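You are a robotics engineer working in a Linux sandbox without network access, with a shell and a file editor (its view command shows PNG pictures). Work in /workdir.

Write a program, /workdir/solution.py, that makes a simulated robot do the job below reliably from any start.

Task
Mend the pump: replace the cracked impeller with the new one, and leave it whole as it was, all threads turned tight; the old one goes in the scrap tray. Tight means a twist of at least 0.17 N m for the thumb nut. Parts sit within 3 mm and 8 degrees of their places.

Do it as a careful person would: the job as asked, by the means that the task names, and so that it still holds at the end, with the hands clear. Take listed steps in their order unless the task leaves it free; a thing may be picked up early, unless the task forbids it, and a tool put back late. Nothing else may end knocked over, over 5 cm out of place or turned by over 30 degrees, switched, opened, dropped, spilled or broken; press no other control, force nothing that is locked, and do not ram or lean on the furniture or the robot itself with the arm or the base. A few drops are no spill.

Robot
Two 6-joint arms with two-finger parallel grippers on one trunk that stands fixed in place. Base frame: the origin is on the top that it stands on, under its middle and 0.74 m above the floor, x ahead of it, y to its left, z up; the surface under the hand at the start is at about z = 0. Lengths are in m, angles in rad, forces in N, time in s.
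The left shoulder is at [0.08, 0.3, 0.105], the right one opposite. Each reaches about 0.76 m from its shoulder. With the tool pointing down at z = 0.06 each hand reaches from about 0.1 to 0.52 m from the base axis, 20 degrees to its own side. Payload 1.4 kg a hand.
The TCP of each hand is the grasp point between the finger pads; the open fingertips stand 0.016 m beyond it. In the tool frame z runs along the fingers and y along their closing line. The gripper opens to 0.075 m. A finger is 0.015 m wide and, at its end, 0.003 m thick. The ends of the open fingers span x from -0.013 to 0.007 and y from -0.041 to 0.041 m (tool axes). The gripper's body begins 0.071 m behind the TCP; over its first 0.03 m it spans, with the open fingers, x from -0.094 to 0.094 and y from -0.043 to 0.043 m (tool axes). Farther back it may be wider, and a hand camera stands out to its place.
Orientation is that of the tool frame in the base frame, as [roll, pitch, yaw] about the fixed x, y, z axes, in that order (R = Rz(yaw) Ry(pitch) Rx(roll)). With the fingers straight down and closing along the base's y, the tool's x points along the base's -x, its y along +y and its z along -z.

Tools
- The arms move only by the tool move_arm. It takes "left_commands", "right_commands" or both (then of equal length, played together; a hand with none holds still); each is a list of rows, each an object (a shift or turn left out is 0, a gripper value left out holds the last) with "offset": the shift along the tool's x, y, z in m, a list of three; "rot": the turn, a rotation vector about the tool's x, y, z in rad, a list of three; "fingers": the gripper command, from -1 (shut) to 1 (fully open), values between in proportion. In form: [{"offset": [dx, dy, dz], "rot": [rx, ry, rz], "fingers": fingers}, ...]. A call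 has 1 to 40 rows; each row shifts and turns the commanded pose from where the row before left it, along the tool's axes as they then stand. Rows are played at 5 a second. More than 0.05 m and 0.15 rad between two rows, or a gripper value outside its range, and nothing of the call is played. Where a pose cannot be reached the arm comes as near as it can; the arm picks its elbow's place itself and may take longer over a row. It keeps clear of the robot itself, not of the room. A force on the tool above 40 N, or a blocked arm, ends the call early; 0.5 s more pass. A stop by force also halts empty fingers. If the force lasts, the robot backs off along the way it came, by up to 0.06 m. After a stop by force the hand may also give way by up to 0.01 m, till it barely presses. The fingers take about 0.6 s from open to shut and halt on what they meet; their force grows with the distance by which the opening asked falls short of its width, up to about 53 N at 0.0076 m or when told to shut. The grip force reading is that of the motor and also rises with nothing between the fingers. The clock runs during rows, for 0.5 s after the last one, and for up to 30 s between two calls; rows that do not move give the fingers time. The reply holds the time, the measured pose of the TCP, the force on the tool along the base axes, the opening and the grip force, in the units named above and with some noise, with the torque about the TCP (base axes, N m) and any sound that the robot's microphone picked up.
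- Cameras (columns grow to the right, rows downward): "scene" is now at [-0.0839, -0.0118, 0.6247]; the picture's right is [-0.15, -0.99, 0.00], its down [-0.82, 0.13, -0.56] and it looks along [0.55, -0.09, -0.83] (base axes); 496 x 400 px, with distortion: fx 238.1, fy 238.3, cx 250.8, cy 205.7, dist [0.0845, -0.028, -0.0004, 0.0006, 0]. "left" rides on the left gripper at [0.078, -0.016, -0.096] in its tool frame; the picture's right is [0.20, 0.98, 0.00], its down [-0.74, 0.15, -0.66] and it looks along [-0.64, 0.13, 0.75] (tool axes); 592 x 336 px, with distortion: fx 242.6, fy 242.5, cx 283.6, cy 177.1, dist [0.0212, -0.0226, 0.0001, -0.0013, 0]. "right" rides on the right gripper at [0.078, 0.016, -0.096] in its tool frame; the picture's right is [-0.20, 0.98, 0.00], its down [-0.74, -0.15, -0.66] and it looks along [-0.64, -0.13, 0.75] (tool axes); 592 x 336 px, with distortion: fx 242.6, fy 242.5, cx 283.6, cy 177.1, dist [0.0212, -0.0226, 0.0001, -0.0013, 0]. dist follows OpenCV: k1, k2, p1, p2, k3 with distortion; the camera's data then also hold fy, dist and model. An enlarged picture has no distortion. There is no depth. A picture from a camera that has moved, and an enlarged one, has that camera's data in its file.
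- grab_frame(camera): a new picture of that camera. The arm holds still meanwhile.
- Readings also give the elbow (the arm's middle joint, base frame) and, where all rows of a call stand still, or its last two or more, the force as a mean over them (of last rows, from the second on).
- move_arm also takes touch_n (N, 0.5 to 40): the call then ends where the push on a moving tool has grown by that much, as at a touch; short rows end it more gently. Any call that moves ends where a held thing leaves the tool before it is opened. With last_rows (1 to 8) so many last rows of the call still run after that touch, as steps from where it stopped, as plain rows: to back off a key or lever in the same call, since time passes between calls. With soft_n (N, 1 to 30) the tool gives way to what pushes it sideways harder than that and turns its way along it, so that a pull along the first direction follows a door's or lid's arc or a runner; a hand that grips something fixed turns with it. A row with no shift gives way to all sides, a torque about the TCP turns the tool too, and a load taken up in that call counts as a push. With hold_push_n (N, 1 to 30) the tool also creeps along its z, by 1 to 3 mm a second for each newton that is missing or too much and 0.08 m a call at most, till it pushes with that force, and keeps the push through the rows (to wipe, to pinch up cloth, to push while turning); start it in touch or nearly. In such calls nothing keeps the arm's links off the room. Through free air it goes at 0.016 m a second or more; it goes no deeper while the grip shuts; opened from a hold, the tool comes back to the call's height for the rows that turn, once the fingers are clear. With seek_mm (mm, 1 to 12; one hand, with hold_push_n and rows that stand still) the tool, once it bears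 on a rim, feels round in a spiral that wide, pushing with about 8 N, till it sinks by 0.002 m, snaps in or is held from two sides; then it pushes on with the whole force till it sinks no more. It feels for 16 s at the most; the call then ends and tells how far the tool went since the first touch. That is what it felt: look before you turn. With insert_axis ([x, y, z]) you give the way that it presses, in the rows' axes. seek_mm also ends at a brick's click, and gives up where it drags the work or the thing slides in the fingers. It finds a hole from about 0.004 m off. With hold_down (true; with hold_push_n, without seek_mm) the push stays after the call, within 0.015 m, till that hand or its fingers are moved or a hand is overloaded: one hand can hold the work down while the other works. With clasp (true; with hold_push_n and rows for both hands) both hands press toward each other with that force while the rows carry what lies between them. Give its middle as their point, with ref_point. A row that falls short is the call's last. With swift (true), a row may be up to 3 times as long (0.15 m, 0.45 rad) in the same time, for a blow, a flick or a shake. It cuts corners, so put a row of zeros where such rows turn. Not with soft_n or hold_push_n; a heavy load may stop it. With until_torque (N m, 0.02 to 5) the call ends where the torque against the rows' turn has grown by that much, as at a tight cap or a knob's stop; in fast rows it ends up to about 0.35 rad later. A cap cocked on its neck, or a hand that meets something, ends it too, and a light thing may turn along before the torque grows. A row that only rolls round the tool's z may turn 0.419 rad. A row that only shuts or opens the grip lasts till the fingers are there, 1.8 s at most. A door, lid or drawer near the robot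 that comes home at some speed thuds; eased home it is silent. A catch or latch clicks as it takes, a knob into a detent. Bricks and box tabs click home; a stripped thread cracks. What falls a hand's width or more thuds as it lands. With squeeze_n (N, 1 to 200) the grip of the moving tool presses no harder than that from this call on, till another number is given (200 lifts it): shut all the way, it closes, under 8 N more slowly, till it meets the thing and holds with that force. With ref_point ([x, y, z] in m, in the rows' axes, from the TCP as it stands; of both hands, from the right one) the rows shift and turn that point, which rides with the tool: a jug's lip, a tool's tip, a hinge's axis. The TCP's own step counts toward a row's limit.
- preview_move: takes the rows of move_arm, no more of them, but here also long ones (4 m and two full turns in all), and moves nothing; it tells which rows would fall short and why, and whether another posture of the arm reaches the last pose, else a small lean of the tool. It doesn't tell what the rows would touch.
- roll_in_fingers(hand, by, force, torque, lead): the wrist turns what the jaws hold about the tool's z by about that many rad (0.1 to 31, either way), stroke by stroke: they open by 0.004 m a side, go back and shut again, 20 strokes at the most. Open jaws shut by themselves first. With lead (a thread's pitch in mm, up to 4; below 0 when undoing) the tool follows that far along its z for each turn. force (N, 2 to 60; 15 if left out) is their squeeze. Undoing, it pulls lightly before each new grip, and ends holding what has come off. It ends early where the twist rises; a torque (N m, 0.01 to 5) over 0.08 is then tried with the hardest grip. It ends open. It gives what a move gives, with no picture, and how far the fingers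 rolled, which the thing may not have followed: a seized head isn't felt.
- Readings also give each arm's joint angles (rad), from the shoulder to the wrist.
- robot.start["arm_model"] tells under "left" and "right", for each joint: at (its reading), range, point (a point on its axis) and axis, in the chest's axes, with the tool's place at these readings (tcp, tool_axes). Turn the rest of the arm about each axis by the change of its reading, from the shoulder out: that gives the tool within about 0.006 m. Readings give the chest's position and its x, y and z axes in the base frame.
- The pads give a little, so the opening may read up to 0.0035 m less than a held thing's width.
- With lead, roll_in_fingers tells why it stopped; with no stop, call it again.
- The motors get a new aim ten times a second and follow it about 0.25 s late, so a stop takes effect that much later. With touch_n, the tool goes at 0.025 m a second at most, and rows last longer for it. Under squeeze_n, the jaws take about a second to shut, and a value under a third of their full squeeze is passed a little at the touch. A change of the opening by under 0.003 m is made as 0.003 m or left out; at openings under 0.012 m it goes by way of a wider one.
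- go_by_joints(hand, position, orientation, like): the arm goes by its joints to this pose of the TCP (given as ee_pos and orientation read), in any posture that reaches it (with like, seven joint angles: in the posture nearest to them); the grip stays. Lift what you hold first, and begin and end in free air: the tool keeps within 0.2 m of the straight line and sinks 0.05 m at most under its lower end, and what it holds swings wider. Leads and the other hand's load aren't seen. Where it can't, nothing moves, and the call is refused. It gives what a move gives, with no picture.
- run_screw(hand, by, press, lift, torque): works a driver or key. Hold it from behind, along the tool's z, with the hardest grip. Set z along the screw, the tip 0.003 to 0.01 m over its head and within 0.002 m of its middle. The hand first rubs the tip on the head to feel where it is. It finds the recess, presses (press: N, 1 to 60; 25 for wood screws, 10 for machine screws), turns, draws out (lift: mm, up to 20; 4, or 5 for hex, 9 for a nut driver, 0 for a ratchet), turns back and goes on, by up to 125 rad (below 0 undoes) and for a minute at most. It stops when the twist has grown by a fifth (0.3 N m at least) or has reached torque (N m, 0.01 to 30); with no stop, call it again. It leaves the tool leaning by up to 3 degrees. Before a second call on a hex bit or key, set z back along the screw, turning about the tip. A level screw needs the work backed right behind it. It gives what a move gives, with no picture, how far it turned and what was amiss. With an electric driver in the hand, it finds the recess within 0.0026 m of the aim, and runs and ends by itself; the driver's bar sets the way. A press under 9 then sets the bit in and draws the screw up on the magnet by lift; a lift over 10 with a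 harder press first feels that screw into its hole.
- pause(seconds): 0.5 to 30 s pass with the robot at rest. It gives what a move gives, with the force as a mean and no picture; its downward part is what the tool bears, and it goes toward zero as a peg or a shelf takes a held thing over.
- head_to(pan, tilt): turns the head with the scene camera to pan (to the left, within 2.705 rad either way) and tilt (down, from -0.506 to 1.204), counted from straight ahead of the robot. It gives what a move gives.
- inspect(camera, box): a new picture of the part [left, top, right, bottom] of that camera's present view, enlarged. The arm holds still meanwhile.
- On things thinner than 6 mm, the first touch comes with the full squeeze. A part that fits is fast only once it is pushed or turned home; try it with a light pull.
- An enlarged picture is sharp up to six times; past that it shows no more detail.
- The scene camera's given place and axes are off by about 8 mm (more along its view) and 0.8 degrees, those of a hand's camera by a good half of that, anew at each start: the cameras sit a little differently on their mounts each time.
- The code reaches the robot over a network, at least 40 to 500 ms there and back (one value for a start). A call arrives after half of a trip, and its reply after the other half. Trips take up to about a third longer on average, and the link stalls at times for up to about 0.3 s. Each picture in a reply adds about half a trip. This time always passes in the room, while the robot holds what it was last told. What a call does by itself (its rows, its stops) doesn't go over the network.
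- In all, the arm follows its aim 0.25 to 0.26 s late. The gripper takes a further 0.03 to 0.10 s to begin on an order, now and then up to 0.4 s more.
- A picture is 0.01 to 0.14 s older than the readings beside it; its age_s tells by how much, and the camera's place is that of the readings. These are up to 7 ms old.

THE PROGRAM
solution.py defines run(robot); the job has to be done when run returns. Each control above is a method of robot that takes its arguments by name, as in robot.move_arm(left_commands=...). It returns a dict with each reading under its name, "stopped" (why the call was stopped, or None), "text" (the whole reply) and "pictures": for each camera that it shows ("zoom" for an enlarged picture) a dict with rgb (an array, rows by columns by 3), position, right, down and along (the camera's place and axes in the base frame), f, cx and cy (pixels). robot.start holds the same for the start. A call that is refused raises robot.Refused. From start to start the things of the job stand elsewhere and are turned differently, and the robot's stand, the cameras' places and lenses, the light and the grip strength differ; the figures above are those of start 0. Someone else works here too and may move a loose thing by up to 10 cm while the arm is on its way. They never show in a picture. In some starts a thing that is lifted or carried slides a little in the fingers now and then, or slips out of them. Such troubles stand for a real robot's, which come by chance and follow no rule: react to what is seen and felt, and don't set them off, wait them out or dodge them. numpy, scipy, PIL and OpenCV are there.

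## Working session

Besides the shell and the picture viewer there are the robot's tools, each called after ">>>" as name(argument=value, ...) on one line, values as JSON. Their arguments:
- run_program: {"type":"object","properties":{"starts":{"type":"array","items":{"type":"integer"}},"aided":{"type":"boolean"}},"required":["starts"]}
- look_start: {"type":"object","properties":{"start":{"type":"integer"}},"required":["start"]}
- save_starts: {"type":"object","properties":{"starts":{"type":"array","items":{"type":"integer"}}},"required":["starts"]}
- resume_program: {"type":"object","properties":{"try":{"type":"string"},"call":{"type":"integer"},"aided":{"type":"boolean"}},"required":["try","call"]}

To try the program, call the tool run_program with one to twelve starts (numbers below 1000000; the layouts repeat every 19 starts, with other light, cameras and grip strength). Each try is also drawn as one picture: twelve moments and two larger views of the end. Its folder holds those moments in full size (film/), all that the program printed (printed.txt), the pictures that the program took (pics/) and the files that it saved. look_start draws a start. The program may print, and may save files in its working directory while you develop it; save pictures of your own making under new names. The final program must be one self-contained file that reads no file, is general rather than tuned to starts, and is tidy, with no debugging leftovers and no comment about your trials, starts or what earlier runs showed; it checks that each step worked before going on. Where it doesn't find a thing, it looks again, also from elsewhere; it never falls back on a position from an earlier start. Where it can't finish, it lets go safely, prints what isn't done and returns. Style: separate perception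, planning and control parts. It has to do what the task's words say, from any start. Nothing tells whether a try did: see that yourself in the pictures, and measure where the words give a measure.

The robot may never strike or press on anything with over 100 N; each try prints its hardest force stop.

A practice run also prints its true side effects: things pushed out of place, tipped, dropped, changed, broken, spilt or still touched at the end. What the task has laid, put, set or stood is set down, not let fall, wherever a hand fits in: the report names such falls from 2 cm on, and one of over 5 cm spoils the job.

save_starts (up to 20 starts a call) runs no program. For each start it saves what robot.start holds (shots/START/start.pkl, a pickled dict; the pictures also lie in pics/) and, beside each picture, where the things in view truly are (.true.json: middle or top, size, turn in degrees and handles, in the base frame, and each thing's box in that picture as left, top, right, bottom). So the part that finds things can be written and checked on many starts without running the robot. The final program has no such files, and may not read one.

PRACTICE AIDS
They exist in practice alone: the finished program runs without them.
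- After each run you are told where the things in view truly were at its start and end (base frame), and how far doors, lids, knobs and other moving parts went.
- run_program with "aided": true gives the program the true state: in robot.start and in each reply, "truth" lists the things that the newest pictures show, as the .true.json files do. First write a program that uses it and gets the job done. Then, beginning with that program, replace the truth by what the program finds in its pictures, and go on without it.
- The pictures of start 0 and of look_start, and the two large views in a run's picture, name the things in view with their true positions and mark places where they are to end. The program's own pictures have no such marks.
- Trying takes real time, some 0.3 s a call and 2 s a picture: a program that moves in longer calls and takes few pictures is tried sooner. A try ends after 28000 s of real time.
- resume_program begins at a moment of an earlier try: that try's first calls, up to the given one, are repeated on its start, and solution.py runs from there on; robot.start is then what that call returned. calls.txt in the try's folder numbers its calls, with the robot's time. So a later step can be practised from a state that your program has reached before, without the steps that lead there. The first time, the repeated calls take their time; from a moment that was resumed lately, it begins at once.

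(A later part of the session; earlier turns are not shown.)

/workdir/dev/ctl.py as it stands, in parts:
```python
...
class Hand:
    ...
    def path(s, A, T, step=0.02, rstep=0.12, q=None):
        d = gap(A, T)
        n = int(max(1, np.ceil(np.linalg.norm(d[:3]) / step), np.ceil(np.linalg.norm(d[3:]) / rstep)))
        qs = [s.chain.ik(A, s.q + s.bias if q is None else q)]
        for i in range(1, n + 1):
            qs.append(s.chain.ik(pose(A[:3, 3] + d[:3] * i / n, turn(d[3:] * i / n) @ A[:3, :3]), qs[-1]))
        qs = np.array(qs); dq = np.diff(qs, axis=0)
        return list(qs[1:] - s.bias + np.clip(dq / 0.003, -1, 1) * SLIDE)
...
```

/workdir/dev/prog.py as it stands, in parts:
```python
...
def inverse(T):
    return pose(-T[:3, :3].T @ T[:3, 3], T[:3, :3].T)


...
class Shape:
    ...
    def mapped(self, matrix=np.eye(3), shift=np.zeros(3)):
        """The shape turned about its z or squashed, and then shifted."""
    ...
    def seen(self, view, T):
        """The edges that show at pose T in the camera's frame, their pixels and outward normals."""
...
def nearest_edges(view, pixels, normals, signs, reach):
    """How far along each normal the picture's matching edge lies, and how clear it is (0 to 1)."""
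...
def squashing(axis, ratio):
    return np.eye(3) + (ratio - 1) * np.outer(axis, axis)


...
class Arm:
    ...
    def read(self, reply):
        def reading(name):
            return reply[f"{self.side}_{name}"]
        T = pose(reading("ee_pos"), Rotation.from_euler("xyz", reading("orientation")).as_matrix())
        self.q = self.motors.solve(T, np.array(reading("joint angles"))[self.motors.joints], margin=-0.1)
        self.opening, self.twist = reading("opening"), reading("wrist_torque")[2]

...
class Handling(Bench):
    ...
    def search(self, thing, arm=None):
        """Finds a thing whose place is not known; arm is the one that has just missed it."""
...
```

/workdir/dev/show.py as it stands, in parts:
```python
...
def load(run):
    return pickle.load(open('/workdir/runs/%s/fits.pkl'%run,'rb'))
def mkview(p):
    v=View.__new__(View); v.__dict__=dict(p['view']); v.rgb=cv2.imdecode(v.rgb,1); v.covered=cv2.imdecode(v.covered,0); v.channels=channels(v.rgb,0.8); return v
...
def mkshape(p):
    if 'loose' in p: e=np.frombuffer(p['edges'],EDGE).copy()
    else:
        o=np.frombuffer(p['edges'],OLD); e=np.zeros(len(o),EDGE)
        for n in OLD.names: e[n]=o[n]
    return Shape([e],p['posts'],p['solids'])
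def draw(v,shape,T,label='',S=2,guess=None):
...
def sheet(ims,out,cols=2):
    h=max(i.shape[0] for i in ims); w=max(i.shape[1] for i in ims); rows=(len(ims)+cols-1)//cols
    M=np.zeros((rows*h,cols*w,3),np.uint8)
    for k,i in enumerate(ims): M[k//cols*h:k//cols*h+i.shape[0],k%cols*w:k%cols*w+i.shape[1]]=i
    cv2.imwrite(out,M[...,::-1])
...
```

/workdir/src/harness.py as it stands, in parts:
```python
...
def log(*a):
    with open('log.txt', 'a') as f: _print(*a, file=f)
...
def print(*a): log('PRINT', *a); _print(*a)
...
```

View /tmp/a.png

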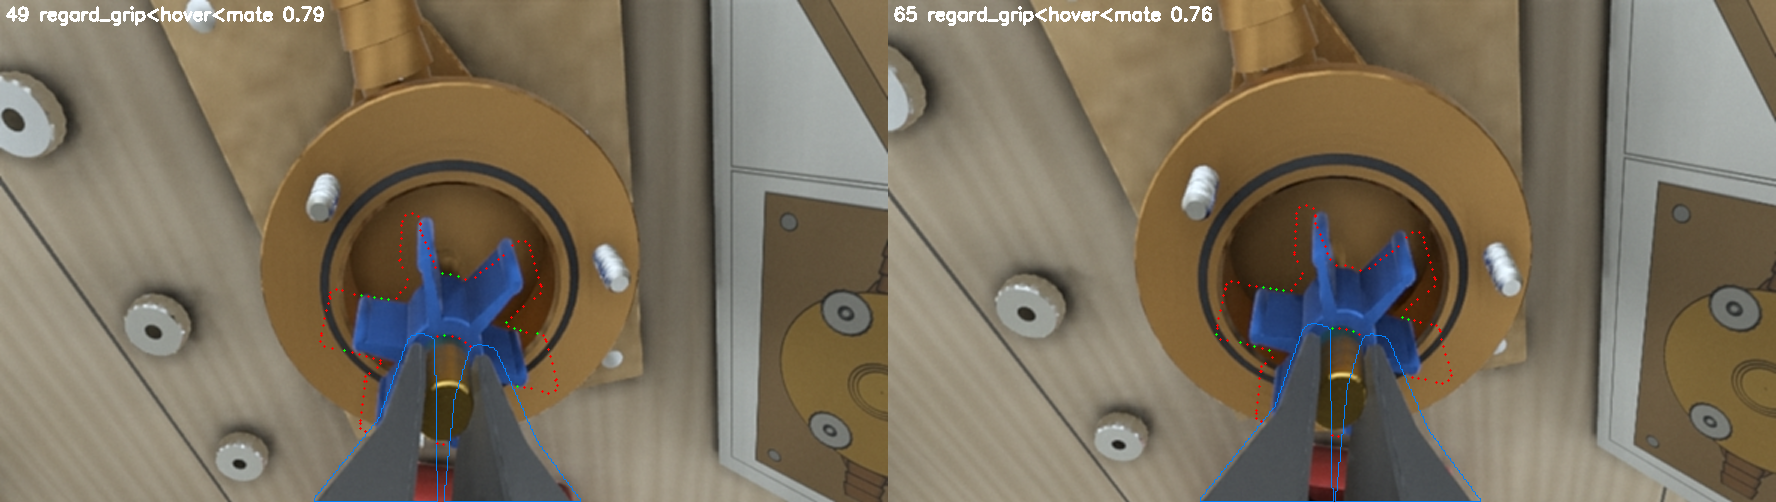

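```bash
cd /workdir; cat dev/prog.py; cat > /tmp/an1.py <<'E'
import sys,re,glob
sys.path.insert(0,'/workdir/dev')
for f in sorted(glob.glob('/workdir/runs/02[0-9]_*/log.txt')):
    L=open(f).read().split('\n'); T=None; step=''; w=None
    for l in L:
        if l.startswith('==='): step=l
        s=l.strip()
        if s.startswith('T new'): T=s
        m=re.search(r' w ([0-9.]+)',l)
        if m: w=m.group(1)
        if 'new impeller' in step and s.startswith('fit') and ('regard_grip<hover' in s or 'regard<pick' in s) and T:
            at=list(map(float,re.search(r'at \[(.*?)\]',s).group(1).split()))
            tz=float(re.search(r', ([0-9.]+)\)',T).group(1))*1000-19.5
            print(f[14:-8],s.split()[1],s.split()[2][:18],s.split()[3],'w',w,'zbias %.1f'%(at[2]-tz),re.search(r'by .*\]',s).group(0))
E
python /tmp/an1.py | cut -c1-140
```

```text
"""Mend the pump: swap its cracked impeller for the new one and close it up tight again.

Perception fits edge models of the parts to the pictures. Planning chooses arms, grasps, resting
places and routes. Control drives the soft arms by their joints and calibrates them on the pump.
The job at the end strings the steps together and checks each of them.
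"""
import contextlib
import copy
import itertools

import cv2
import numpy as np
from scipy.spatial.transform import Rotation

UP = np.array([0.0, 0.0, 1.0])


class Trouble(Exception):
    """A step could not be done."""


class Lost(Trouble):
    """A thing is no longer where an arm had it or expected it."""

    def __init__(self, thing, arm, how):
        super().__init__(f"the {thing.name} {how}")
        self.thing, self.arm = thing, arm


# ======================================================================================
# Geometry
# ======================================================================================

def pose(position=(0, 0, 0), rotation=None):
    T = np.eye(4)
    T[:3, 3] = position
    if rotation is not None:
        T[:3, :3] = rotation
    return T


def turn(vector):
    return Rotation.from_rotvec(vector).as_matrix()


def placed(x, y, z=0.0, yaw=0.0):
    """The pose of an upright thing."""
    return pose((x, y, z), turn(yaw * UP))


def inverse(T):
    return pose(-T[:3, :3].T @ T[:3, 3], T[:3, :3].T)


def apply(T, points):
    return np.asarray(points) @ T[:3, :3].T + T[:3, 3]


def raised(T, height):
    return pose(height * UP) @ T


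def gap(A, B):
    """The shift and the turn from pose A to pose B, in the outer frame."""
    return np.r_[B[:3, 3] - A[:3, 3], Rotation.from_matrix(B[:3, :3] @ A[:3, :3].T).as_rotvec()]


def apart(A, B):
    """The level distance between two poses."""
    return np.linalg.norm(A[:2, 3] - B[:2, 3])


def unit(vectors):
    return vectors / np.maximum(np.linalg.norm(vectors, axis=-1, keepdims=True), 1e-12)


def wrap(angle, period=2 * np.pi):
    return (angle + period / 2) % period - period / 2


def heading(vector):
    return np.arctan2(vector[1], vector[0])


def lean(T):
    """The angle between a frame's z and the vertical."""
    return np.arccos(np.clip(T[2, 2], -1, 1))


def levelled(T):
    """The pose turned upright about its own origin by the shortest way."""
    return pose(T[:3, 3], turn(unit(np.cross(T[:3, 2], UP)) * lean(T)) @ T[:3, :3])


def ring(radius, z, count=24, centre=(0, 0)):
    angles = (np.arange(count) + 0.5) * 2 * np.pi / count
    return np.c_[centre[0] + radius * np.cos(angles), centre[1] + radius * np.sin(angles), np.full(count, z)]


def drum(radius, bottom, top, count=24, centre=(0, 0)):
    return np.vstack([ring(radius, z, count, centre) for z in (bottom, top)])


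def pointing_down(position, yaw):
    """The tool pose with the fingers down and the hand's camera looking along yaw."""
    return pose(position, turn(yaw * UP) @ np.diag([-1.0, 1.0, -1.0]))


def tool_yaw(T):
    return heading(-T[:3, 0])


# ======================================================================================
# Perception: pictures and the fitting of edge models
# ======================================================================================

# Contrast of an edge (inside less outside) in the channels brightness, yellowness and redness.
LIGHT, YELLOW, RED = np.eye(3)
EITHER = np.zeros(3)
# When an edge shows: always, on the side facing the camera, on the other side, on the outline
# of the whole shape, or on that outline where the line of sight grazes an upright wall.
ALWAYS, NEAR, FAR, OUTLINE, GRAZING = range(5)
TABLE = (0.02, -0.48), (0.62, 0.48)  # corners of the part of the table that is searched


def channels(rgb, blur):
    r, g, b = np.moveaxis(np.log(cv2.GaussianBlur(rgb.astype(np.float32), (0, 0), blur) + 14), 2, 0)
    return np.dstack([(r + g + b) / 3, 0.45 * r + 0.55 * g - b, 2 * (r - g)]).astype(np.float32)


class View:
    """A picture without distortion, and where its camera stood."""

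    def __init__(self, picture):
        self.rgb, self.f = picture["rgb"], picture["f"]
        self.centre = np.array([picture["cx"], picture["cy"]])
        if "dist" in picture:
            ideal = np.array([[self.f, 0, self.centre[0]], [0, self.f, self.centre[1]], [0, 0, 1]])
            lens = ideal.copy()
            lens[1, 1] = picture["fy"]
            self.rgb = cv2.undistort(self.rgb, lens, np.array(picture["dist"], float), None, ideal)
        axes = np.c_[picture["right"], picture["down"], picture["along"]]
        self.pose = pose(picture["position"], Rotation.from_matrix(axes).as_matrix())
        self.size = np.array(self.rgb.shape[1::-1])
        self.channels = channels(self.rgb, 0.8)
        self.covered = self.blank()

    def blank(self):
        return np.zeros(self.rgb.shape[:2], np.uint8)

    def pixels(self, points):
        """Where points in the camera's frame appear."""
        return self.centre + self.f * points[..., :2] / np.maximum(points[..., 2:], 1e-3)

    def project(self, points):
        """Where points in the base frame appear."""
        return self.pixels(apply(inverse(self.pose), points))

    def on_level(self, pixels, z):
        """The points at height z that appear at these pixels."""
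        flat = (np.asarray(pixels, float) - self.centre) / self.f
        rays = np.concatenate([flat, np.ones(flat.shape[:-1] + (1,))], -1) @ self.pose[:3, :3].T
        return self.pose[:3, 3] + rays * (z - self.pose[2, 3]) / np.minimum(rays[..., 2:], -1e-3)

    def paint(self, solids):
        """The mask of convex solids, each given by its corners in the camera's frame."""
        mask = self.blank()
        for corners in solids:
            spots = np.round(np.clip(self.pixels(corners), -8000, 8000) * 8).astype(np.int32)
            cv2.fillConvexPoly(mask, cv2.convexHull(spots), 1, cv2.LINE_8, 3)
        return mask

    def covering(self, solids, margin=0.0012):
        """This view with the parts left out that lie behind solids given in the base frame."""
        width = 2 * int(margin * self.f / 0.13 + 1.5) + 1
        mask = self.paint([apply(inverse(self.pose), corners) for corners in solids])
        view = copy.copy(self)
        view.covered = self.covered | cv2.dilate(mask, cv2.getStructuringElement(cv2.MORPH_ELLIPSE, (width, width)))
        return view

    def sample(self, image, pixels):
        spots = np.clip(np.round(pixels).astype(int), 0, self.size - 1)
        return image[spots[..., 1], spots[..., 0]]


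EDGE = np.dtype([("at", float, 3), ("along", float, 3), ("out", float, 3), ("sign", float, 3),
                 ("shows", int), ("weight", float), ("loose", bool)])


def edges(points, along, out, sign, shows, weight):
    made = np.zeros(len(points), EDGE)
    for name, value in zip(EDGE.names, (points, along, out, sign, shows, weight)):
        made[name] = value
    return made


def rim(radius, z, count, sign=EITHER, shows=ALWAYS, weight=1.0, centre=(0, 0)):
    out = ring(1, 0, count)
    return edges(ring(radius, z, count, centre), np.cross(UP, out), out, sign, shows, weight)


def line(start, end, out, count, sign=EITHER, shows=ALWAYS, weight=1.0):
    span = np.subtract(end, start)
    return edges(start + np.outer((np.arange(count) + 0.5) / count, span), unit(span), out, sign, shows, weight)


class Shape:
    """Edge points of a thing, the upright posts that can hide them and the solids of its outline."""

    def __init__(self, edge_lists=(), posts=(), solids=()):
        self.edges = np.concatenate(list(edge_lists) + [np.zeros(0, EDGE)])
        self.posts, self.solids = list(posts), list(solids)

    def __add__(self, other):
        return Shape([self.edges, other.edges], self.posts + other.posts, self.solids + other.solids)

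    def mapped(self, matrix=np.eye(3), shift=np.zeros(3)):
        """The shape turned about its z or squashed, and then shifted."""
        moved = self.edges.copy()
        moved["at"] = moved["at"] @ matrix.T + shift
        moved["along"] = unit(moved["along"] @ matrix.T)
        moved["out"] = unit(moved["out"] @ np.linalg.inv(matrix))
        posts = [(*(matrix[:2, :2] @ (x, y) + shift[:2]), bottom + shift[2], top + shift[2], radius)
                 for x, y, bottom, top, radius in self.posts]
        return Shape([moved], posts, [corners @ matrix.T + shift for corners in self.solids])

    def loosened(self):
        """The shape as a piece that has some play, at right angles to z, in a larger one."""
        shape = self.mapped()
        shape.edges["loose"] = True
        return shape

    def deformed(self, matrix, play):
        """The shape squashed, with its loose piece shifted."""
        shape = self.mapped(matrix)
        shape.edges["at"] += np.outer(shape.edges["loose"], play)
        return shape

    def behind_posts(self, eye):
        points = self.edges["at"]
        sight = eye - points
        hidden = np.zeros(len(points), bool)
        for x, y, bottom, top, radius in self.posts:
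            enter, leave = np.sort([(z - points[:, 2]) / sight[:, 2] for z in (bottom, top)], axis=0).clip(0, 1)
            aside = points[:, :2] - (x, y)
            nearest = -(aside * sight[:, :2]).sum(1) / ((sight[:, :2] ** 2).sum(1) + 1e-12)
            miss = aside + np.clip(nearest, enter, leave)[:, None] * sight[:, :2]
            hidden |= (leave > enter + 0.004) & (np.linalg.norm(miss, axis=1) < radius)
        return hidden

    def seen(self, view, T):
        """The edges that show at pose T in the camera's frame, their pixels and outward normals."""
        points, shows = self.edges["at"], self.edges["shows"]
        eye = inverse(T)[:3, 3]
        sight = unit(eye - points)
        facing = (sight * self.edges["out"]).sum(1)
        inner = apply(T, points)
        pixels = view.pixels(inner)
        along, out = (view.pixels(apply(T, points + 1e-4 * self.edges[key])) - pixels for key in ("along", "out"))
        normals = unit(np.c_[along[:, 1], -along[:, 0]])
        normals *= np.where((normals * out).sum(1) < 0, -1, 1)[:, None]
        good = (inner[:, 2] > 0.02) & np.all((pixels > 3) & (pixels < view.size - 4), axis=1)
        good &= ~self.behind_posts(eye) & (view.sample(view.covered, pixels) == 0)
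        good &= ((shows != NEAR) | (facing > 0.08)) & ((shows != FAR) | (facing < 0.08))
        good &= (shows != GRAZING) | (np.abs(facing) < 0.2 * np.linalg.norm(sight[:, :2], axis=1))
        if self.solids:
            body = view.paint([apply(T, corners) for corners in self.solids])
            good &= (shows < OUTLINE) | (view.sample(body, pixels + 1.8 * normals) == 0)
        return self.edges[good], pixels[good], normals[good]


def nearest_edges(view, pixels, normals, signs, reach):
    """How far along each normal the picture's matching edge lies, and how clear it is (0 to 1)."""
    steps = np.arange(-reach - 1, reach + 1.01, 0.5)
    sideways = np.c_[-normals[:, 1], normals[:, 0]]
    profile = 0
    for side in (-1, 0, 1):
        spots = ((pixels + side * sideways)[:, None] + steps[:, None] * normals[:, None]).astype(np.float32)
        profile += cv2.remap(view.channels, spots[..., 0], spots[..., 1], cv2.INTER_LINEAR,
                             borderMode=cv2.BORDER_REPLICATE) / 3
    contrast, steps = profile[:, :-4] - profile[:, 4:], steps[2:-2]
    strength = np.where(signs.any(1)[:, None], np.maximum((contrast * signs[:, None]).sum(2), 0),
                        np.linalg.norm(contrast, axis=2))
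    peaks = (strength[:, 1:-1] >= strength[:, :-2]) & (strength[:, 1:-1] > strength[:, 2:])
    merit = peaks * np.minimum(strength[:, 1:-1], 0.25) * np.exp(-(steps[1:-1] / reach) ** 2)
    best = merit.argmax(1) + 1
    before, peak, after = (strength[np.arange(len(pixels)), best + k] for k in (-1, 0, 1))
    between = np.clip(0.5 * (before - after) / np.minimum(before - 2 * peak + after, -1e-6), -1, 1)
    return steps[best] + 0.5 * between, (merit.max(1) > 0) * np.clip((peak - 0.03) / 0.1, 0, 1)


def squashing(axis, ratio):
    return np.eye(3) + (ratio - 1) * np.outer(axis, axis)


class Fit:
    """A shape's pose in the base frame, and the share of its edges that the picture bears out."""

    def __init__(self, T, support, count=0):
        self.pose, self.support, self.count = T, support, count


def refine(view, shape, start, prior, spread, reach, squash):
    """Pulls a pose in the camera's frame onto the picture's edges by robust least squares."""
    axis, expected = squash or (UP, 1.0)
    stiffness = np.diag([0.0] * 6 + [0.03 ** -2 if squash else 1e12] + [0.001 ** -2] * 2)
    stiffness[:6, :6] = np.linalg.inv(spread if np.ndim(spread) == 2 else np.diag(np.square(spread)))
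    T, ratio, play = start, expected, np.zeros(3)
    for reach in np.maximum(reach * np.array([1, 0.8, 0.6, 0.4, 0.25, 0]), 2):
        shown, pixels, normals = shape.deformed(squashing(axis, ratio), play).seen(view, T)
        if len(shown) < 12:
            return Fit(view.pose @ prior, 0.0)
        offsets, clarity = nearest_edges(view, pixels, normals, shown["sign"], reach)
        targets, loose = pixels + offsets[:, None] * normals, shown["loose"][:, None]
        rigid = (shown["at"] - loose * play) @ squashing(axis, 1 / ratio)
        for _ in range(4):
            points = rigid @ squashing(axis, ratio) + loose * play
            inner = apply(T, points)
            misses = ((targets - view.pixels(inner)) * normals).sum(1)
            slope = np.c_[normals, -(normals * inner[:, :2]).sum(1) / inner[:, 2]] * (view.f / inner[:, 2:]) @ T[:3, :3]
            J = np.c_[slope, np.cross(points, slope), (slope @ axis) * (rigid @ axis), loose * slope[:, :2]]
            weights = clarity * shown["weight"] / (1 + (4 * misses / reach) ** 2)
            home = np.r_[gap(np.eye(4), inverse(T) @ prior), expected - ratio, -play[:2]]
            step = np.linalg.solve(J.T @ (weights[:, None] * J) + stiffness, J.T @ (weights * misses) + stiffness @ home)
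            T, ratio, play = T @ pose(step[:3], turn(step[3:6])), ratio + step[6], play + np.r_[step[7:], 0]
    agreeing = shown["weight"] * clarity * (np.abs(misses) < 1)
    return Fit(view.pose @ T, agreeing.sum() / shown["weight"].sum(), len(shown))


def slope_image(view, stride):
    """The slopes of a picture's channels, to the right and downward, smoothed for steps of stride pixels."""
    soft = channels(view.rgb, 0.6 * stride)
    slopes = np.dstack([cv2.Sobel(soft, cv2.CV_32F, dx, 1 - dx) * stride / 4 for dx in (1, 0)])
    slopes[view.covered > 0] = slopes[[0, -1]] = slopes[:, [0, -1]] = 0
    return slopes


def likeness(shown, normals, slopes):
    """How well edges agree (0 to 1) with the slopes found under them, for each of many placements."""
    across = -slopes[..., :3] * normals[..., :1] - slopes[..., 3:] * normals[..., 1:]
    along = slopes[..., :3] * normals[..., 1:] - slopes[..., 3:] * normals[..., :1]
    match = np.where(shown["sign"].any(1), (across * shown["sign"]).sum(2), np.linalg.norm(across, axis=2))
< truncated lines 343-1598 >
...ells whether the twist, less the arm's own drag, got well above tight."""
        drag = np.clip(np.median(self.drag), 0.04, 0.12)
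        centre, roll = np.r_[nut.pose[:2, 3], arm.pose[2, 3]], high
        while roll > low:
            roll -= 0.06 if max(twists[-3:]) > 0.08 else 0.18
            arm.play(arm.led([arm.chain.solve(arm.chain.tool_at(centre, roll), arm.q)]), rest=2)
            twists.append(arm.twist - drag)
            slipping = sum(twist > 1.2 * TIGHT for twist in twists) >= 10
            if min(twists[-1], twists[-2] + 0.07) >= TWIST or slipping:
                return True
        return False

    def tighten(self, nut):
        arm = self.worker
        low, high = self.nut_rolls(arm, nut)
        self.take_from_pump(arm, nut, high, NUT_OPENING)
        twists = [0.0]
        for _ in range(6):
            if self.turn_tight(arm, nut, high, low, twists):
                self.release(arm, nut, NUT_OPENING)
                if not self.gauge(arm, nut) or nut.pose[2, 3] > nut.seat + 0.0025:
                    raise Trouble(f"the {nut.name} is not seen down on the cover")
                return
            self.regrip(arm, nut, high, np.zeros(3), look=True)
        raise Trouble(f"the {nut.name} does not get tight")

    # ---- the cover and the impellers

    def take_by_the_middle(self, arm, part):
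        above = self.in_pump(part, part.entry + part.hold_at)[:3, 3]
        tool, _ = best_grasp(arm.chain, above, 0.016, hand_points(part.open_width), self.blocks(arm, pump=False))
        self.take_from_pump(arm, part, arm.chain.roll_of(tool), part.open_width)

    def draw_out(self, arm, part, most_force):
        self.take_by_the_middle(arm, part)
        chain = arm.chain.carrying(part.grip)
        arm.slide(chain, raised(part.pose, part.entry + 0.006 - part.pose[2, 3]), most_force)
        if chain.pose(arm.q)[2, 3] < part.entry:
            raise Trouble(f"the {part.name} is stuck")
        part.fitted = False

    def take_off_cover(self):
        if self.cover.fitted:
            self.draw_out(self.worker, self.cover, 20)
        self.put_aside(self.worker, self.cover)

    def scrap_old(self):
        if self.old_in_tray():
            return
        arm = self.arm_for(self.old.grasp_point() + 0.03 * UP, self.tray.pose[:3, 3] + 0.06 * UP)
        if self.old.fitted:
            self.draw_out(arm, self.old, 33)
        else:
            self.fetch(arm, self.old)
        for _ in range(3):
            self.carry_over(arm, self.tray.pose[:3, 3], TRAY_TOP + 0.018)
            if self.regard(arm, self.tray, 0.02):
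                break
            self.search(self.tray, arm)
        self.set_down(arm, self.tray.pose[:3, 3] * (1, 1, 0) + TRAY_FLOOR * UP, [self.tray])
        if not self.regard(arm, self.tray, 0.01):
            raise Lost(self.tray, arm, "is no longer where it stood")
        if not self.old_in_tray():
            raise Trouble(f"the {self.old.name} is not in the tray")

    def best_entry(self, arm, part, grip):
        """The cost of the best pose in which a part with this grip can meet the pump, and that pose."""
        points, blocks, choices = hand_points(part.open_width), self.blocks(arm, pump=False), []
        for yaw in np.arange(0, 2 * np.pi - 0.01, part.period):
            contact = self.in_pump(part, part.entry) @ placed(0, 0, 0, yaw)
            tool = raised(contact, 0.005) @ inverse(grip)
            strain = 100 * max(abs(arm.chain.roll_of(tool)) - MOST_ROLL + 0.15, 0) + 3 * (part is self.cover and yaw > 0)
            choices.append((strain + (grasp_cost(arm.chain, tool, 0.01, points, blocks) if strain < 20 else 1e3), contact))
        return min(choices, key=lambda choice: choice[0])

    def install(self, arm, part):
        """Fits a part and sees that it is home."""
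        if part.fitted:
            self.take_by_the_middle(arm, part)
            arm.shut(FIRM)
            self.press_home(arm)
            part.pose = levelled(arm.pose @ part.grip)
        else:
            self.fetch(arm, part, lambda T: self.best_entry(arm, part, inverse(T) @ levelled(part.pose))[0])
            self.mate(arm, self.best_entry(arm, part, part.grip)[1])
        self.release(arm, part)
        if not self.gauge(arm, part, 0.006):
            raise Lost(part, arm, "is not seen in its place")
        if part.pose[2, 3] > part.seat + 0.002:
            raise Trouble(f"the {part.name} is not home")
        part.pose[2, 3] = part.seat

    def fit_new(self):
        self.install(self.arm_for(self.new.grasp_point() + 0.02 * UP, self.pump[:3, 3] + 0.12 * UP), self.new)

    # ---- the whole

    def steps(self):
        return ([("find the pump and the parts", self.survey)]
                + [(f"take off {nut.name}", self.unscrew, nut) for nut in self.nuts]
                + [("take off the cover", self.take_off_cover), ("put the cracked impeller in the tray", self.scrap_old),
                   ("fit the new impeller", self.fit_new), ("put the cover on", lambda: self.install(self.worker, self.cover))]
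                + [(f"screw on {nut.name}", self.screw_on, nut) for nut in self.nuts]
                + [(f"tighten {nut.name}", self.tighten, nut) for nut in self.nuts[::-1]]
                + [("clear the hands", self.clear_hands)])

    def carry_out(self, step, *args):
        """Does a step; after a mishap it frees the hands, finds what is lost and takes the step up again."""
        lost = None
        for tries in itertools.count(1):
            try:
                if tries > 1:
                    self.free_hands()
                if lost:
                    self.search(lost.thing, lost.arm)
                    lost = None
                return step(*args)
            except Trouble as trouble:
                if tries == 5 or lost and not isinstance(trouble, Lost):
                    raise
                print(f"{trouble}; trying again")
                lost = trouble if isinstance(trouble, Lost) else None


def run(robot):
    job = Job(robot)
    steps = job.steps()
    for k, (name, step, *args) in enumerate(steps):
        try:
            job.carry_out(step, *args)
        except (Trouble, robot.Refused) as trouble:
            print(f"Stopped, because {trouble}. Not done: {'; '.join(name for name, *_ in steps[k:])}.")
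            with contextlib.suppress(Trouble, robot.Refused):
                job.free_hands()
                job.clear_hands()
            return
    print("The pump is mended.")
020_start0 3 regard_grip<hover< 0.88 w 0.0099 zbias -2.9 by [-0.8 1.5 0.7] [-0.8 -0.5 0.2]
020_start0 5 regard_grip<hover< 0.88 w 0.0099 zbias -2.1 by [0.0 -0.2 0.7] [0.8 0.4 0.6]
020_start0 7 regard_grip<hover< 0.91 w 0.0099 zbias -1.8 by [0.2 -0.3 0.7] [0.1 -0.1 0.0]
020_start0 9 regard_grip<hover< 0.89 w 0.0099 zbias -2.2 by [-0.1 0.0 -0.2] [-0.1 -0.0 0.0]
020_start0 11 regard_grip<hover< 0.88 w 0.0099 zbias -1.8 by [-0.1 0.1 -0.1] [0.2 0.2 0.0]
020_start0 13 regard_grip<hover< 0.86 w 0.0099 zbias 0.1 by [0.2 -0.3 0.6] [0.1 -0.1 0.1]
020_start0 15 regard_grip<hover< 0.89 w 0.0099 zbias -1.5 by [-0.2 0.3 -0.6] [0.2 0.1 0.0]
020_start0 17 regard_grip<hover< 0.89 w 0.0099 zbias -2.1 by [-0.1 0.1 -0.3] [-0.1 -0.2 0.1]
020_start0 19 regard_grip<hover< 0.89 w 0.0099 zbias -2.7 by [-0.1 0.1 0.0] [0.3 0.2 0.1]
020_start0 21 regard_grip<hover< 0.88 w 0.0099 zbias -2.5 by [0.0 -0.1 0.1] [0.0 -0.1 0.0]
020_start0 23 regard_grip<hover< 0.89 w 0.0099 zbias -2.2 by [0.1 -0.1 0.2] [0.0 -0.0 0.1]
020_start0 25 regard_grip<hover< 0.89 w 0.0099 zbias -2.4 by [-0.1 0.1 -0.2] [0.1 -0.1 -0.0]
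020_start0 27 regard_grip<hover< 0.89 w 0.0099 zbias -2.3 by [-0.1 0.0 -0.1] [0.1 0.1 -0.0]
020_start0 29 regard_grip<hover< 0.88 w 0.0099 zbias -2.1 by [-0.1 0.1 -0.1] [-0.1 0.1 0.2]
020_start0 31 regard_grip<hover< 0.87 w 0.0099 zbias -2.2 by [0.1 -0.0 0.1] [0.1 0.1 0.1]
020_start0 33 regard_grip<hover< 0.89 w 0.0099 zbias -2.0 by [0.1 -0.2 0.4] [-0.0 -0.2 0.1]
020_start0 35 regard_grip<hover< 0.90 w 0.0099 zbias -2.6 by [-0.2 0.3 -0.7] [-0.1 -0.1 0.0]
020_start0 37 regard_grip<hover< 0.89 w 0.0099 zbias -2.8 by [0.1 -0.1 0.2] [-0.1 0.1 -0.1]
020_start0 39 regard_grip<hover< 0.90 w 0.0099 zbias -2.0 by [0.2 -0.3 0.6] [-0.1 -0.3 0.1]
020_start0 41 regard_grip<hover< 0.89 w 0.0099 zbias -1.8 by [-0.2 0.3 -0.4] [0.4 0.4 0.2]
020_start0 43 regard_grip<hover< 0.87 w 0.0099 zbias -2.5 by [-0.2 0.2 -0.4] [-0.2 0.1 -0.1]
020_start0 45 regard_grip<hover< 0.86 w 0.0099 zbias -1.8 by [0.2 -0.2 0.6] [0.2 0.1 0.1]
020_start0 47 regard_grip<hover< 0.86 w 0.0099 zbias -1.8 by [-0.1 0.1 -0.3] [0.0 0.0 -0.0]
020_start0 49 regard_grip<hover< 0.91 w 0.0099 zbias -2.9 by [-0.1 0.1 -0.4] [-0.1 -0.2 0.3]
020_start0 51 regard_grip<hover< 0.89 w 0.0099 zbias -2.5 by [0.1 -0.1 0.3] [-0.0 -0.0 -0.0]
020_start0 53 regard_grip<hover< 0.90 w 0.0099 zbias -2.1 by [-0.0 0.1 0.1] [0.4 0.2 0.2]
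020_start0 55 regard_grip<hover< 0.89 w 0.0099 zbias -2.4 by [-0.1 0.1 -0.1] [0.2 0.2 0.0]
020_start0 57 regard_grip<hover< 0.88 w 0.0099 zbias -2.2 by [0.1 -0.1 0.3] [0.1 0.1 0.0]
020_start0 59 regard_grip<hover< 0.90 w 0.0099 zbias -1.8 by [0.1 -0.2 0.4] [-0.0 0.1 -0.0]
020_start0 61 regard_grip<hover< 0.87 w 0.0099 zbias -2.2 by [-0.1 0.2 -0.5] [-0.1 -0.2 0.1]
020_start0 63 regard_grip<hover< 0.87 w 0.0099 zbias 0.9 by [-0.1 -0.0 0.2] [0.2 0.1 0.2]
020_start0 65 regard_grip<hover< 0.91 w 0.0099 zbias -1.2 by [0.4 -0.6 1.2] [0.1 0.0 0.1]
020_start0 67 regard_grip<hover< 0.88 w 0.0099 zbias -1.3 by [-0.0 0.1 -0.3] [-0.2 -0.2 -0.0]
020_start0 69 regard_grip<hover< 0.86 w 0.0099 zbias -2.3 by [-0.3 0.5 -1.0] [-0.1 0.1 0.1]
020_start0 71 regard_grip<hover< 0.88 w 0.0099 zbias -2.8 by [-0.1 0.1 -0.2] [0.0 0.1 0.1]
022_start0 3 regard_grip<hover< 0.80 w 0.0108 zbias -1.3 by [-0.9 1.0 0.9] [0.4 -0.2 0.5]
022_start0 5 regard_grip<hover< 0.90 w 0.0108 zbias 0.2 by [-0.8 1.1 2.1] [0.9 1.0 -0.2]
024_start11 43 regard_grip<hover< 0.82 w 0.0118 zbias -2.8 by [0.6 -0.1 -0.1] [-0.1 0.6 0.2]
024_start11 45 regard_grip<hover< 0.82 w 0.0118 zbias -2.7 by [0.1 0.2 0.2] [0.6 -0.3 0.2]
024_start16 43 regard_grip<hover< 0.88 w 0.0124 zbias -1.7 by [-1.2 0.3 0.2] [-0.5 1.1 0.8]
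024_start16 45 regard_grip<hover< 0.92 w 0.0124 zbias -1.5 by [0.0 -0.1 -0.1] [-0.1 0.0 0.0]
024_start16 47 regard_grip<hover< 0.91 w 0.0124 zbias -1.8 by [0.0 0.0 -0.0] [0.0 0.2 0.1]
024_start4 40 regard_grip<hover< 0.85 w 0.0118 zbias -1.8 by [-0.4 -0.2 0.6] [-1.1 0.6 -0.8]
024_start4 42 regard_grip<hover< 0.83 w 0.0118 zbias -2.0 by [0.3 0.3 -0.7] [-0.3 -0.7 -0.1]
024_start4 44 regard_grip<hover< 0.86 w 0.0118 zbias -2.7 by [0.2 0.2 -0.5] [-0.3 0.1 0.1]
024_start4 46 regard_grip<hover< 0.80 w 0.0118 zbias -3.0 by [-0.1 -0.1 0.3] [0.0 -0.1 -0.0]
024_start4 48 regard_grip<hover< 0.83 w 0.0118 zbias -1.4 by [-0.0 -0.1 1.2] [0.4 -0.2 -0.2]
024_start4 50 regard_grip<hover< 0.82 w 0.0118 zbias -2.4 by [0.4 0.6 -1.1] [0.2 -0.1 0.4]
024_start4 52 regard_grip<hover< 0.84 w 0.0118 zbias -2.8 by [-0.0 -0.1 0.1] [-0.1 0.1 -0.1]
024_start4 54 regard_grip<hover< 0.87 w 0.0118 zbias -2.2 by [-0.1 0.0 0.1] [0.1 0.0 0.0]
024_start4 56 regard_grip<hover< 0.79 w 0.0118 zbias -2.3 by [0.1 -0.1 0.1] [-0.2 -0.2 -0.2]
024_start4 58 regard_grip<hover< 0.84 w 0.0118 zbias -2.4 by [-0.0 -0.1 0.3] [0.3 -0.1 0.1]
024_start4 60 regard_grip<hover< 0.81 w 0.0118 zbias -3.1 by [0.1 0.2 -0.4] [0.0 0.2 0.0]
024_start4 62 regard_grip<hover< 0.80 w 0.0118 zbias -2.7 by [-0.1 -0.0 -0.0] [-0.2 0.2 0.1]
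024_start4 64 regard_grip<hover< 0.87 w 0.0118 zbias -2.9 by [0.2 0.2 -0.2] [0.2 -0.1 0.1]
028_start1 49 regard<pick_up<fet 0.96 w 0.036 zbias -1.5 by [1.7 1.8 -1.8] [0.0 0.3 0.1]
028_start1 50 regard<pick_up<fet 0.96 w 0.036 zbias -1.4 by [0.2 0.1 0.1] [-0.1 -0.1 0.1]
028_start1 52 regard_grip<hover< 0.89 w 0.0121 zbias -0.5 by [0.7 0.5 -3.8] [-0.2 0.3 -1.6]
028_start1 54 regard_grip<hover< 0.90 w 0.0121 zbias -0.8 by [0.0 0.3 -0.4] [0.2 -0.3 0.2]
028_start11 49 regard<pick_up<fet 0.89 w 0.0363 zbias 0.2 by [-0.7 -0.3 -0.1] [-0.4 0.2 0.2]
028_start11 50 regard<pick_up<fet 0.91 w 0.0363 zbias 0.0 by [-0.3 0.1 -0.2] [0.0 0.1 -0.2]
028_start11 52 regard_grip<hover< 0.80 w 0.0122 zbias -0.9 by [-0.2 0.1 -0.1] [0.8 0.8 0.0]
028_start11 54 regard_grip<hover< 0.79 w 0.0122 zbias -1.1 by [0.3 -0.0 -0.4] [0.1 0.1 0.2]
028_start11 56 regard_grip<hover< 0.78 w 0.0122 zbias -0.4 by [-0.2 0.1 0.4] [0.1 -0.0 0.0]
028_start16 49 regard<pick_up<fet 0.93 w 0.0361 zbias 0.0 by [-1.3 -2.0 -0.3] [0.4 0.1 -0.5]
028_start16 50 regard<pick_up<fet 0.92 w 0.0361 zbias 0.8 by [1.1 -1.5 0.8] [-0.4 -0.5 -0.0]
028_start16 52 regard_grip<hover< 0.88 w 0.012 zbias -0.2 by [-1.9 0.0 -0.3] [-0.2 0.6 0.3]
028_start16 54 regard_grip<hover< 0.90 w 0.012 zbias 0.0 by [0.2 0.0 -0.5] [-0.2 0.4 0.0]
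028_start18 46 regard<pick_up<fet 0.83 w 0.0358 zbias -0.4 by [1.6 3.2 -0.6] [-0.0 0.6 -0.2]
028_start18 47 regard<pick_up<fet 0.90 w 0.0358 zbias 0.9 by [0.3 -0.9 1.3] [0.4 -0.4 0.2]
028_start18 49 regard_grip<hover< 0.79 w 0.011 zbias 1.7 by [0.2 1.1 1.7] [1.6 -0.4 -0.4]
028_start18 51 regard_grip<hover< 0.85 w 0.011 zbias 1.1 by [-0.1 -0.0 -0.0] [-0.0 0.2 -0.2]
028_start18 53 regard_grip<hover< 0.80 w 0.0108 zbias 2.7 by [0.2 0.7 1.1] [0.4 -0.1 -0.1]
028_start18 57 regard_grip<hover< 0.73 w 0.0108 zbias 4.4 by [0.5 0.8 1.3] [0.2 -0.8 0.5]
028_start18 59 regard_grip<hover< 0.82 w 0.011 zbias 2.4 by [-0.1 -0.9 -1.4] [0.0 0.1 0.1]
028_start18 63 regard_grip<hover< 0.81 w 0.0108 zbias 4.5 by [0.4 0.5 0.9] [-0.8 0.0 0.1]
028_start18 65 regard_grip<hover< 0.76 w 0.0108 zbias 3.5 by [0.0 -0.4 -0.7] [0.4 -0.4 0.2]
028_start18 69 regard_grip<hover< 0.81 w 0.0108 zbias 3.6 by [0.3 0.3 0.6] [-0.5 -0.3 0.2]
028_start18 71 regard_grip<hover< 0.79 w 0.0108 zbias 4.5 by [0.1 0.1 0.3] [-0.3 -0.2 0.1]
028_start18 76 regard<pick_up<fet 0.87 w 0.036 zbias 2.5 by [0.3 0.4 -0.3] [0.3 0.1 -0.1]
028_start18 77 regard<pick_up<fet 0.90 w 0.036 zbias 2.3 by [1.0 -0.3 -0.2] [-0.2 -0.0 0.2]
028_start18 79 regard_grip<hover< 0.81 w 0.0113 zbias 1.9 by [0.2 1.5 2.1] [1.5 -0.4 -0.7]
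028_start18 81 regard_grip<hover< 0.80 w 0.0113 zbias 2.6 by [0.1 0.8 1.3] [0.6 -0.1 -0.0]
028_start18 83 regard_grip<hover< 0.82 w 0.0113 zbias 2.4 by [-0.0 -0.4 -0.7] [0.0 0.0 0.0]
028_start4 46 regard<pick_up<fet 0.92 w 0.0364 zbias 0.7 by [-0.6 -0.2 0.6] [0.3 0.4 0.3]
028_start4 47 regard<pick_up<fet 0.96 w 0.0364 zbias 0.9 by [-0.3 -0.6 0.2] [-0.1 0.1 -0.1]
028_start4 49 regard_grip<hover< 0.88 w 0.0118 zbias -0.3 by [-0.5 -0.4 -0.0] [-0.6 0.6 -0.8]
028_start4 51 regard_grip<hover< 0.81 w 0.0118 zbias -0.5 by [0.0 0.1 -0.2] [-0.2 -0.1 0.1]
028_start4 53 regard_grip<hover< 0.86 w 0.0118 zbias -0.9 by [0.5 0.4 -0.9] [0.1 -0.4 -0.3]
028_start7 49 regard<pick_up<fet 0.95 w 0.036 zbias -1.3 by [1.0 4.2 -1.6] [0.2 0.3 0.3]
028_start7 50 regard<pick_up<fet 0.96 w 0.036 zbias -1.6 by [-0.3 0.6 -0.2] [0.1 -0.3 0.2]
028_start7 52 regard_grip<hover< 0.90 w 0.0119 zbias -1.6 by [0.3 0.1 -0.6] [-0.7 0.3 0.5]
028_start7 54 regard_grip<hover< 0.87 w 0.0119 zbias -1.3 by [0.0 0.1 -0.1] [0.4 0.1 0.2]
```

```bash
cd /workdir; python mk.py >/dev/null; cat mk.py | head -30; cat > /tmp/an2.py <<'E'
import sys
sys.path.insert(0,'/workdir/dev')
from show import *
import prog
P=load(sys.argv[1]); ims=[]
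for k in map(int,sys.argv[2:]):
    p=P[k]; v=mkview(p); sh=mkshape(p); sq=p['a'][4]
    best=None
    for r in np.arange(sq[1]-.08,sq[1]+.08,.01):
        s=sh.mapped(squashing(sq[0],r)); e,px,n=s.seen(v,inverse(v.pose)@p['fit']); off,cl=nearest_edges(v,px,n,e['sign'],2)
        sc=(cl*np.exp(-off**2)).mean()
        if best is None or sc>best[0]: best=sc,r,s,px
    print(k,sq[1],best[:2],v.f)
    im=draw(v,best[2],p['fit'],'',S=4); c=(best[3].mean(0)*4).astype(int)
    ims.append(im[max(c[1]-300,0):c[1]+420,max(c[0]-380,0):c[0]+380])
sheet(ims,'/tmp/a.png',2)
E
python /tmp/an2.py 028_start18 49 65
```

```text
import sys,glob
src=''.join(open(f).read() for f in sorted(glob.glob('/workdir/src/[0-9]*.py')))
open('/workdir/dev/prog.py','w').write(src)
if len(sys.argv)>1:
    a=sys.argv[1]
    src+=open('/workdir/src/harness.py').read()+'\n'+(open(a).read() if a.endswith('.py') else 'def run(robot): drive(robot, %s)\n'%a)
open('/workdir/solution.py','w').write(src.rstrip('\n')+'\n')
compile(src,'solution.py','exec')
49 0.75625 (np.float64(0.7041530196444314), np.float64(0.7562500000000001)) 406.4
65 0.74375 (np.float64(0.6875763467248622), np.float64(0.7537500000000001)) 394.4
```

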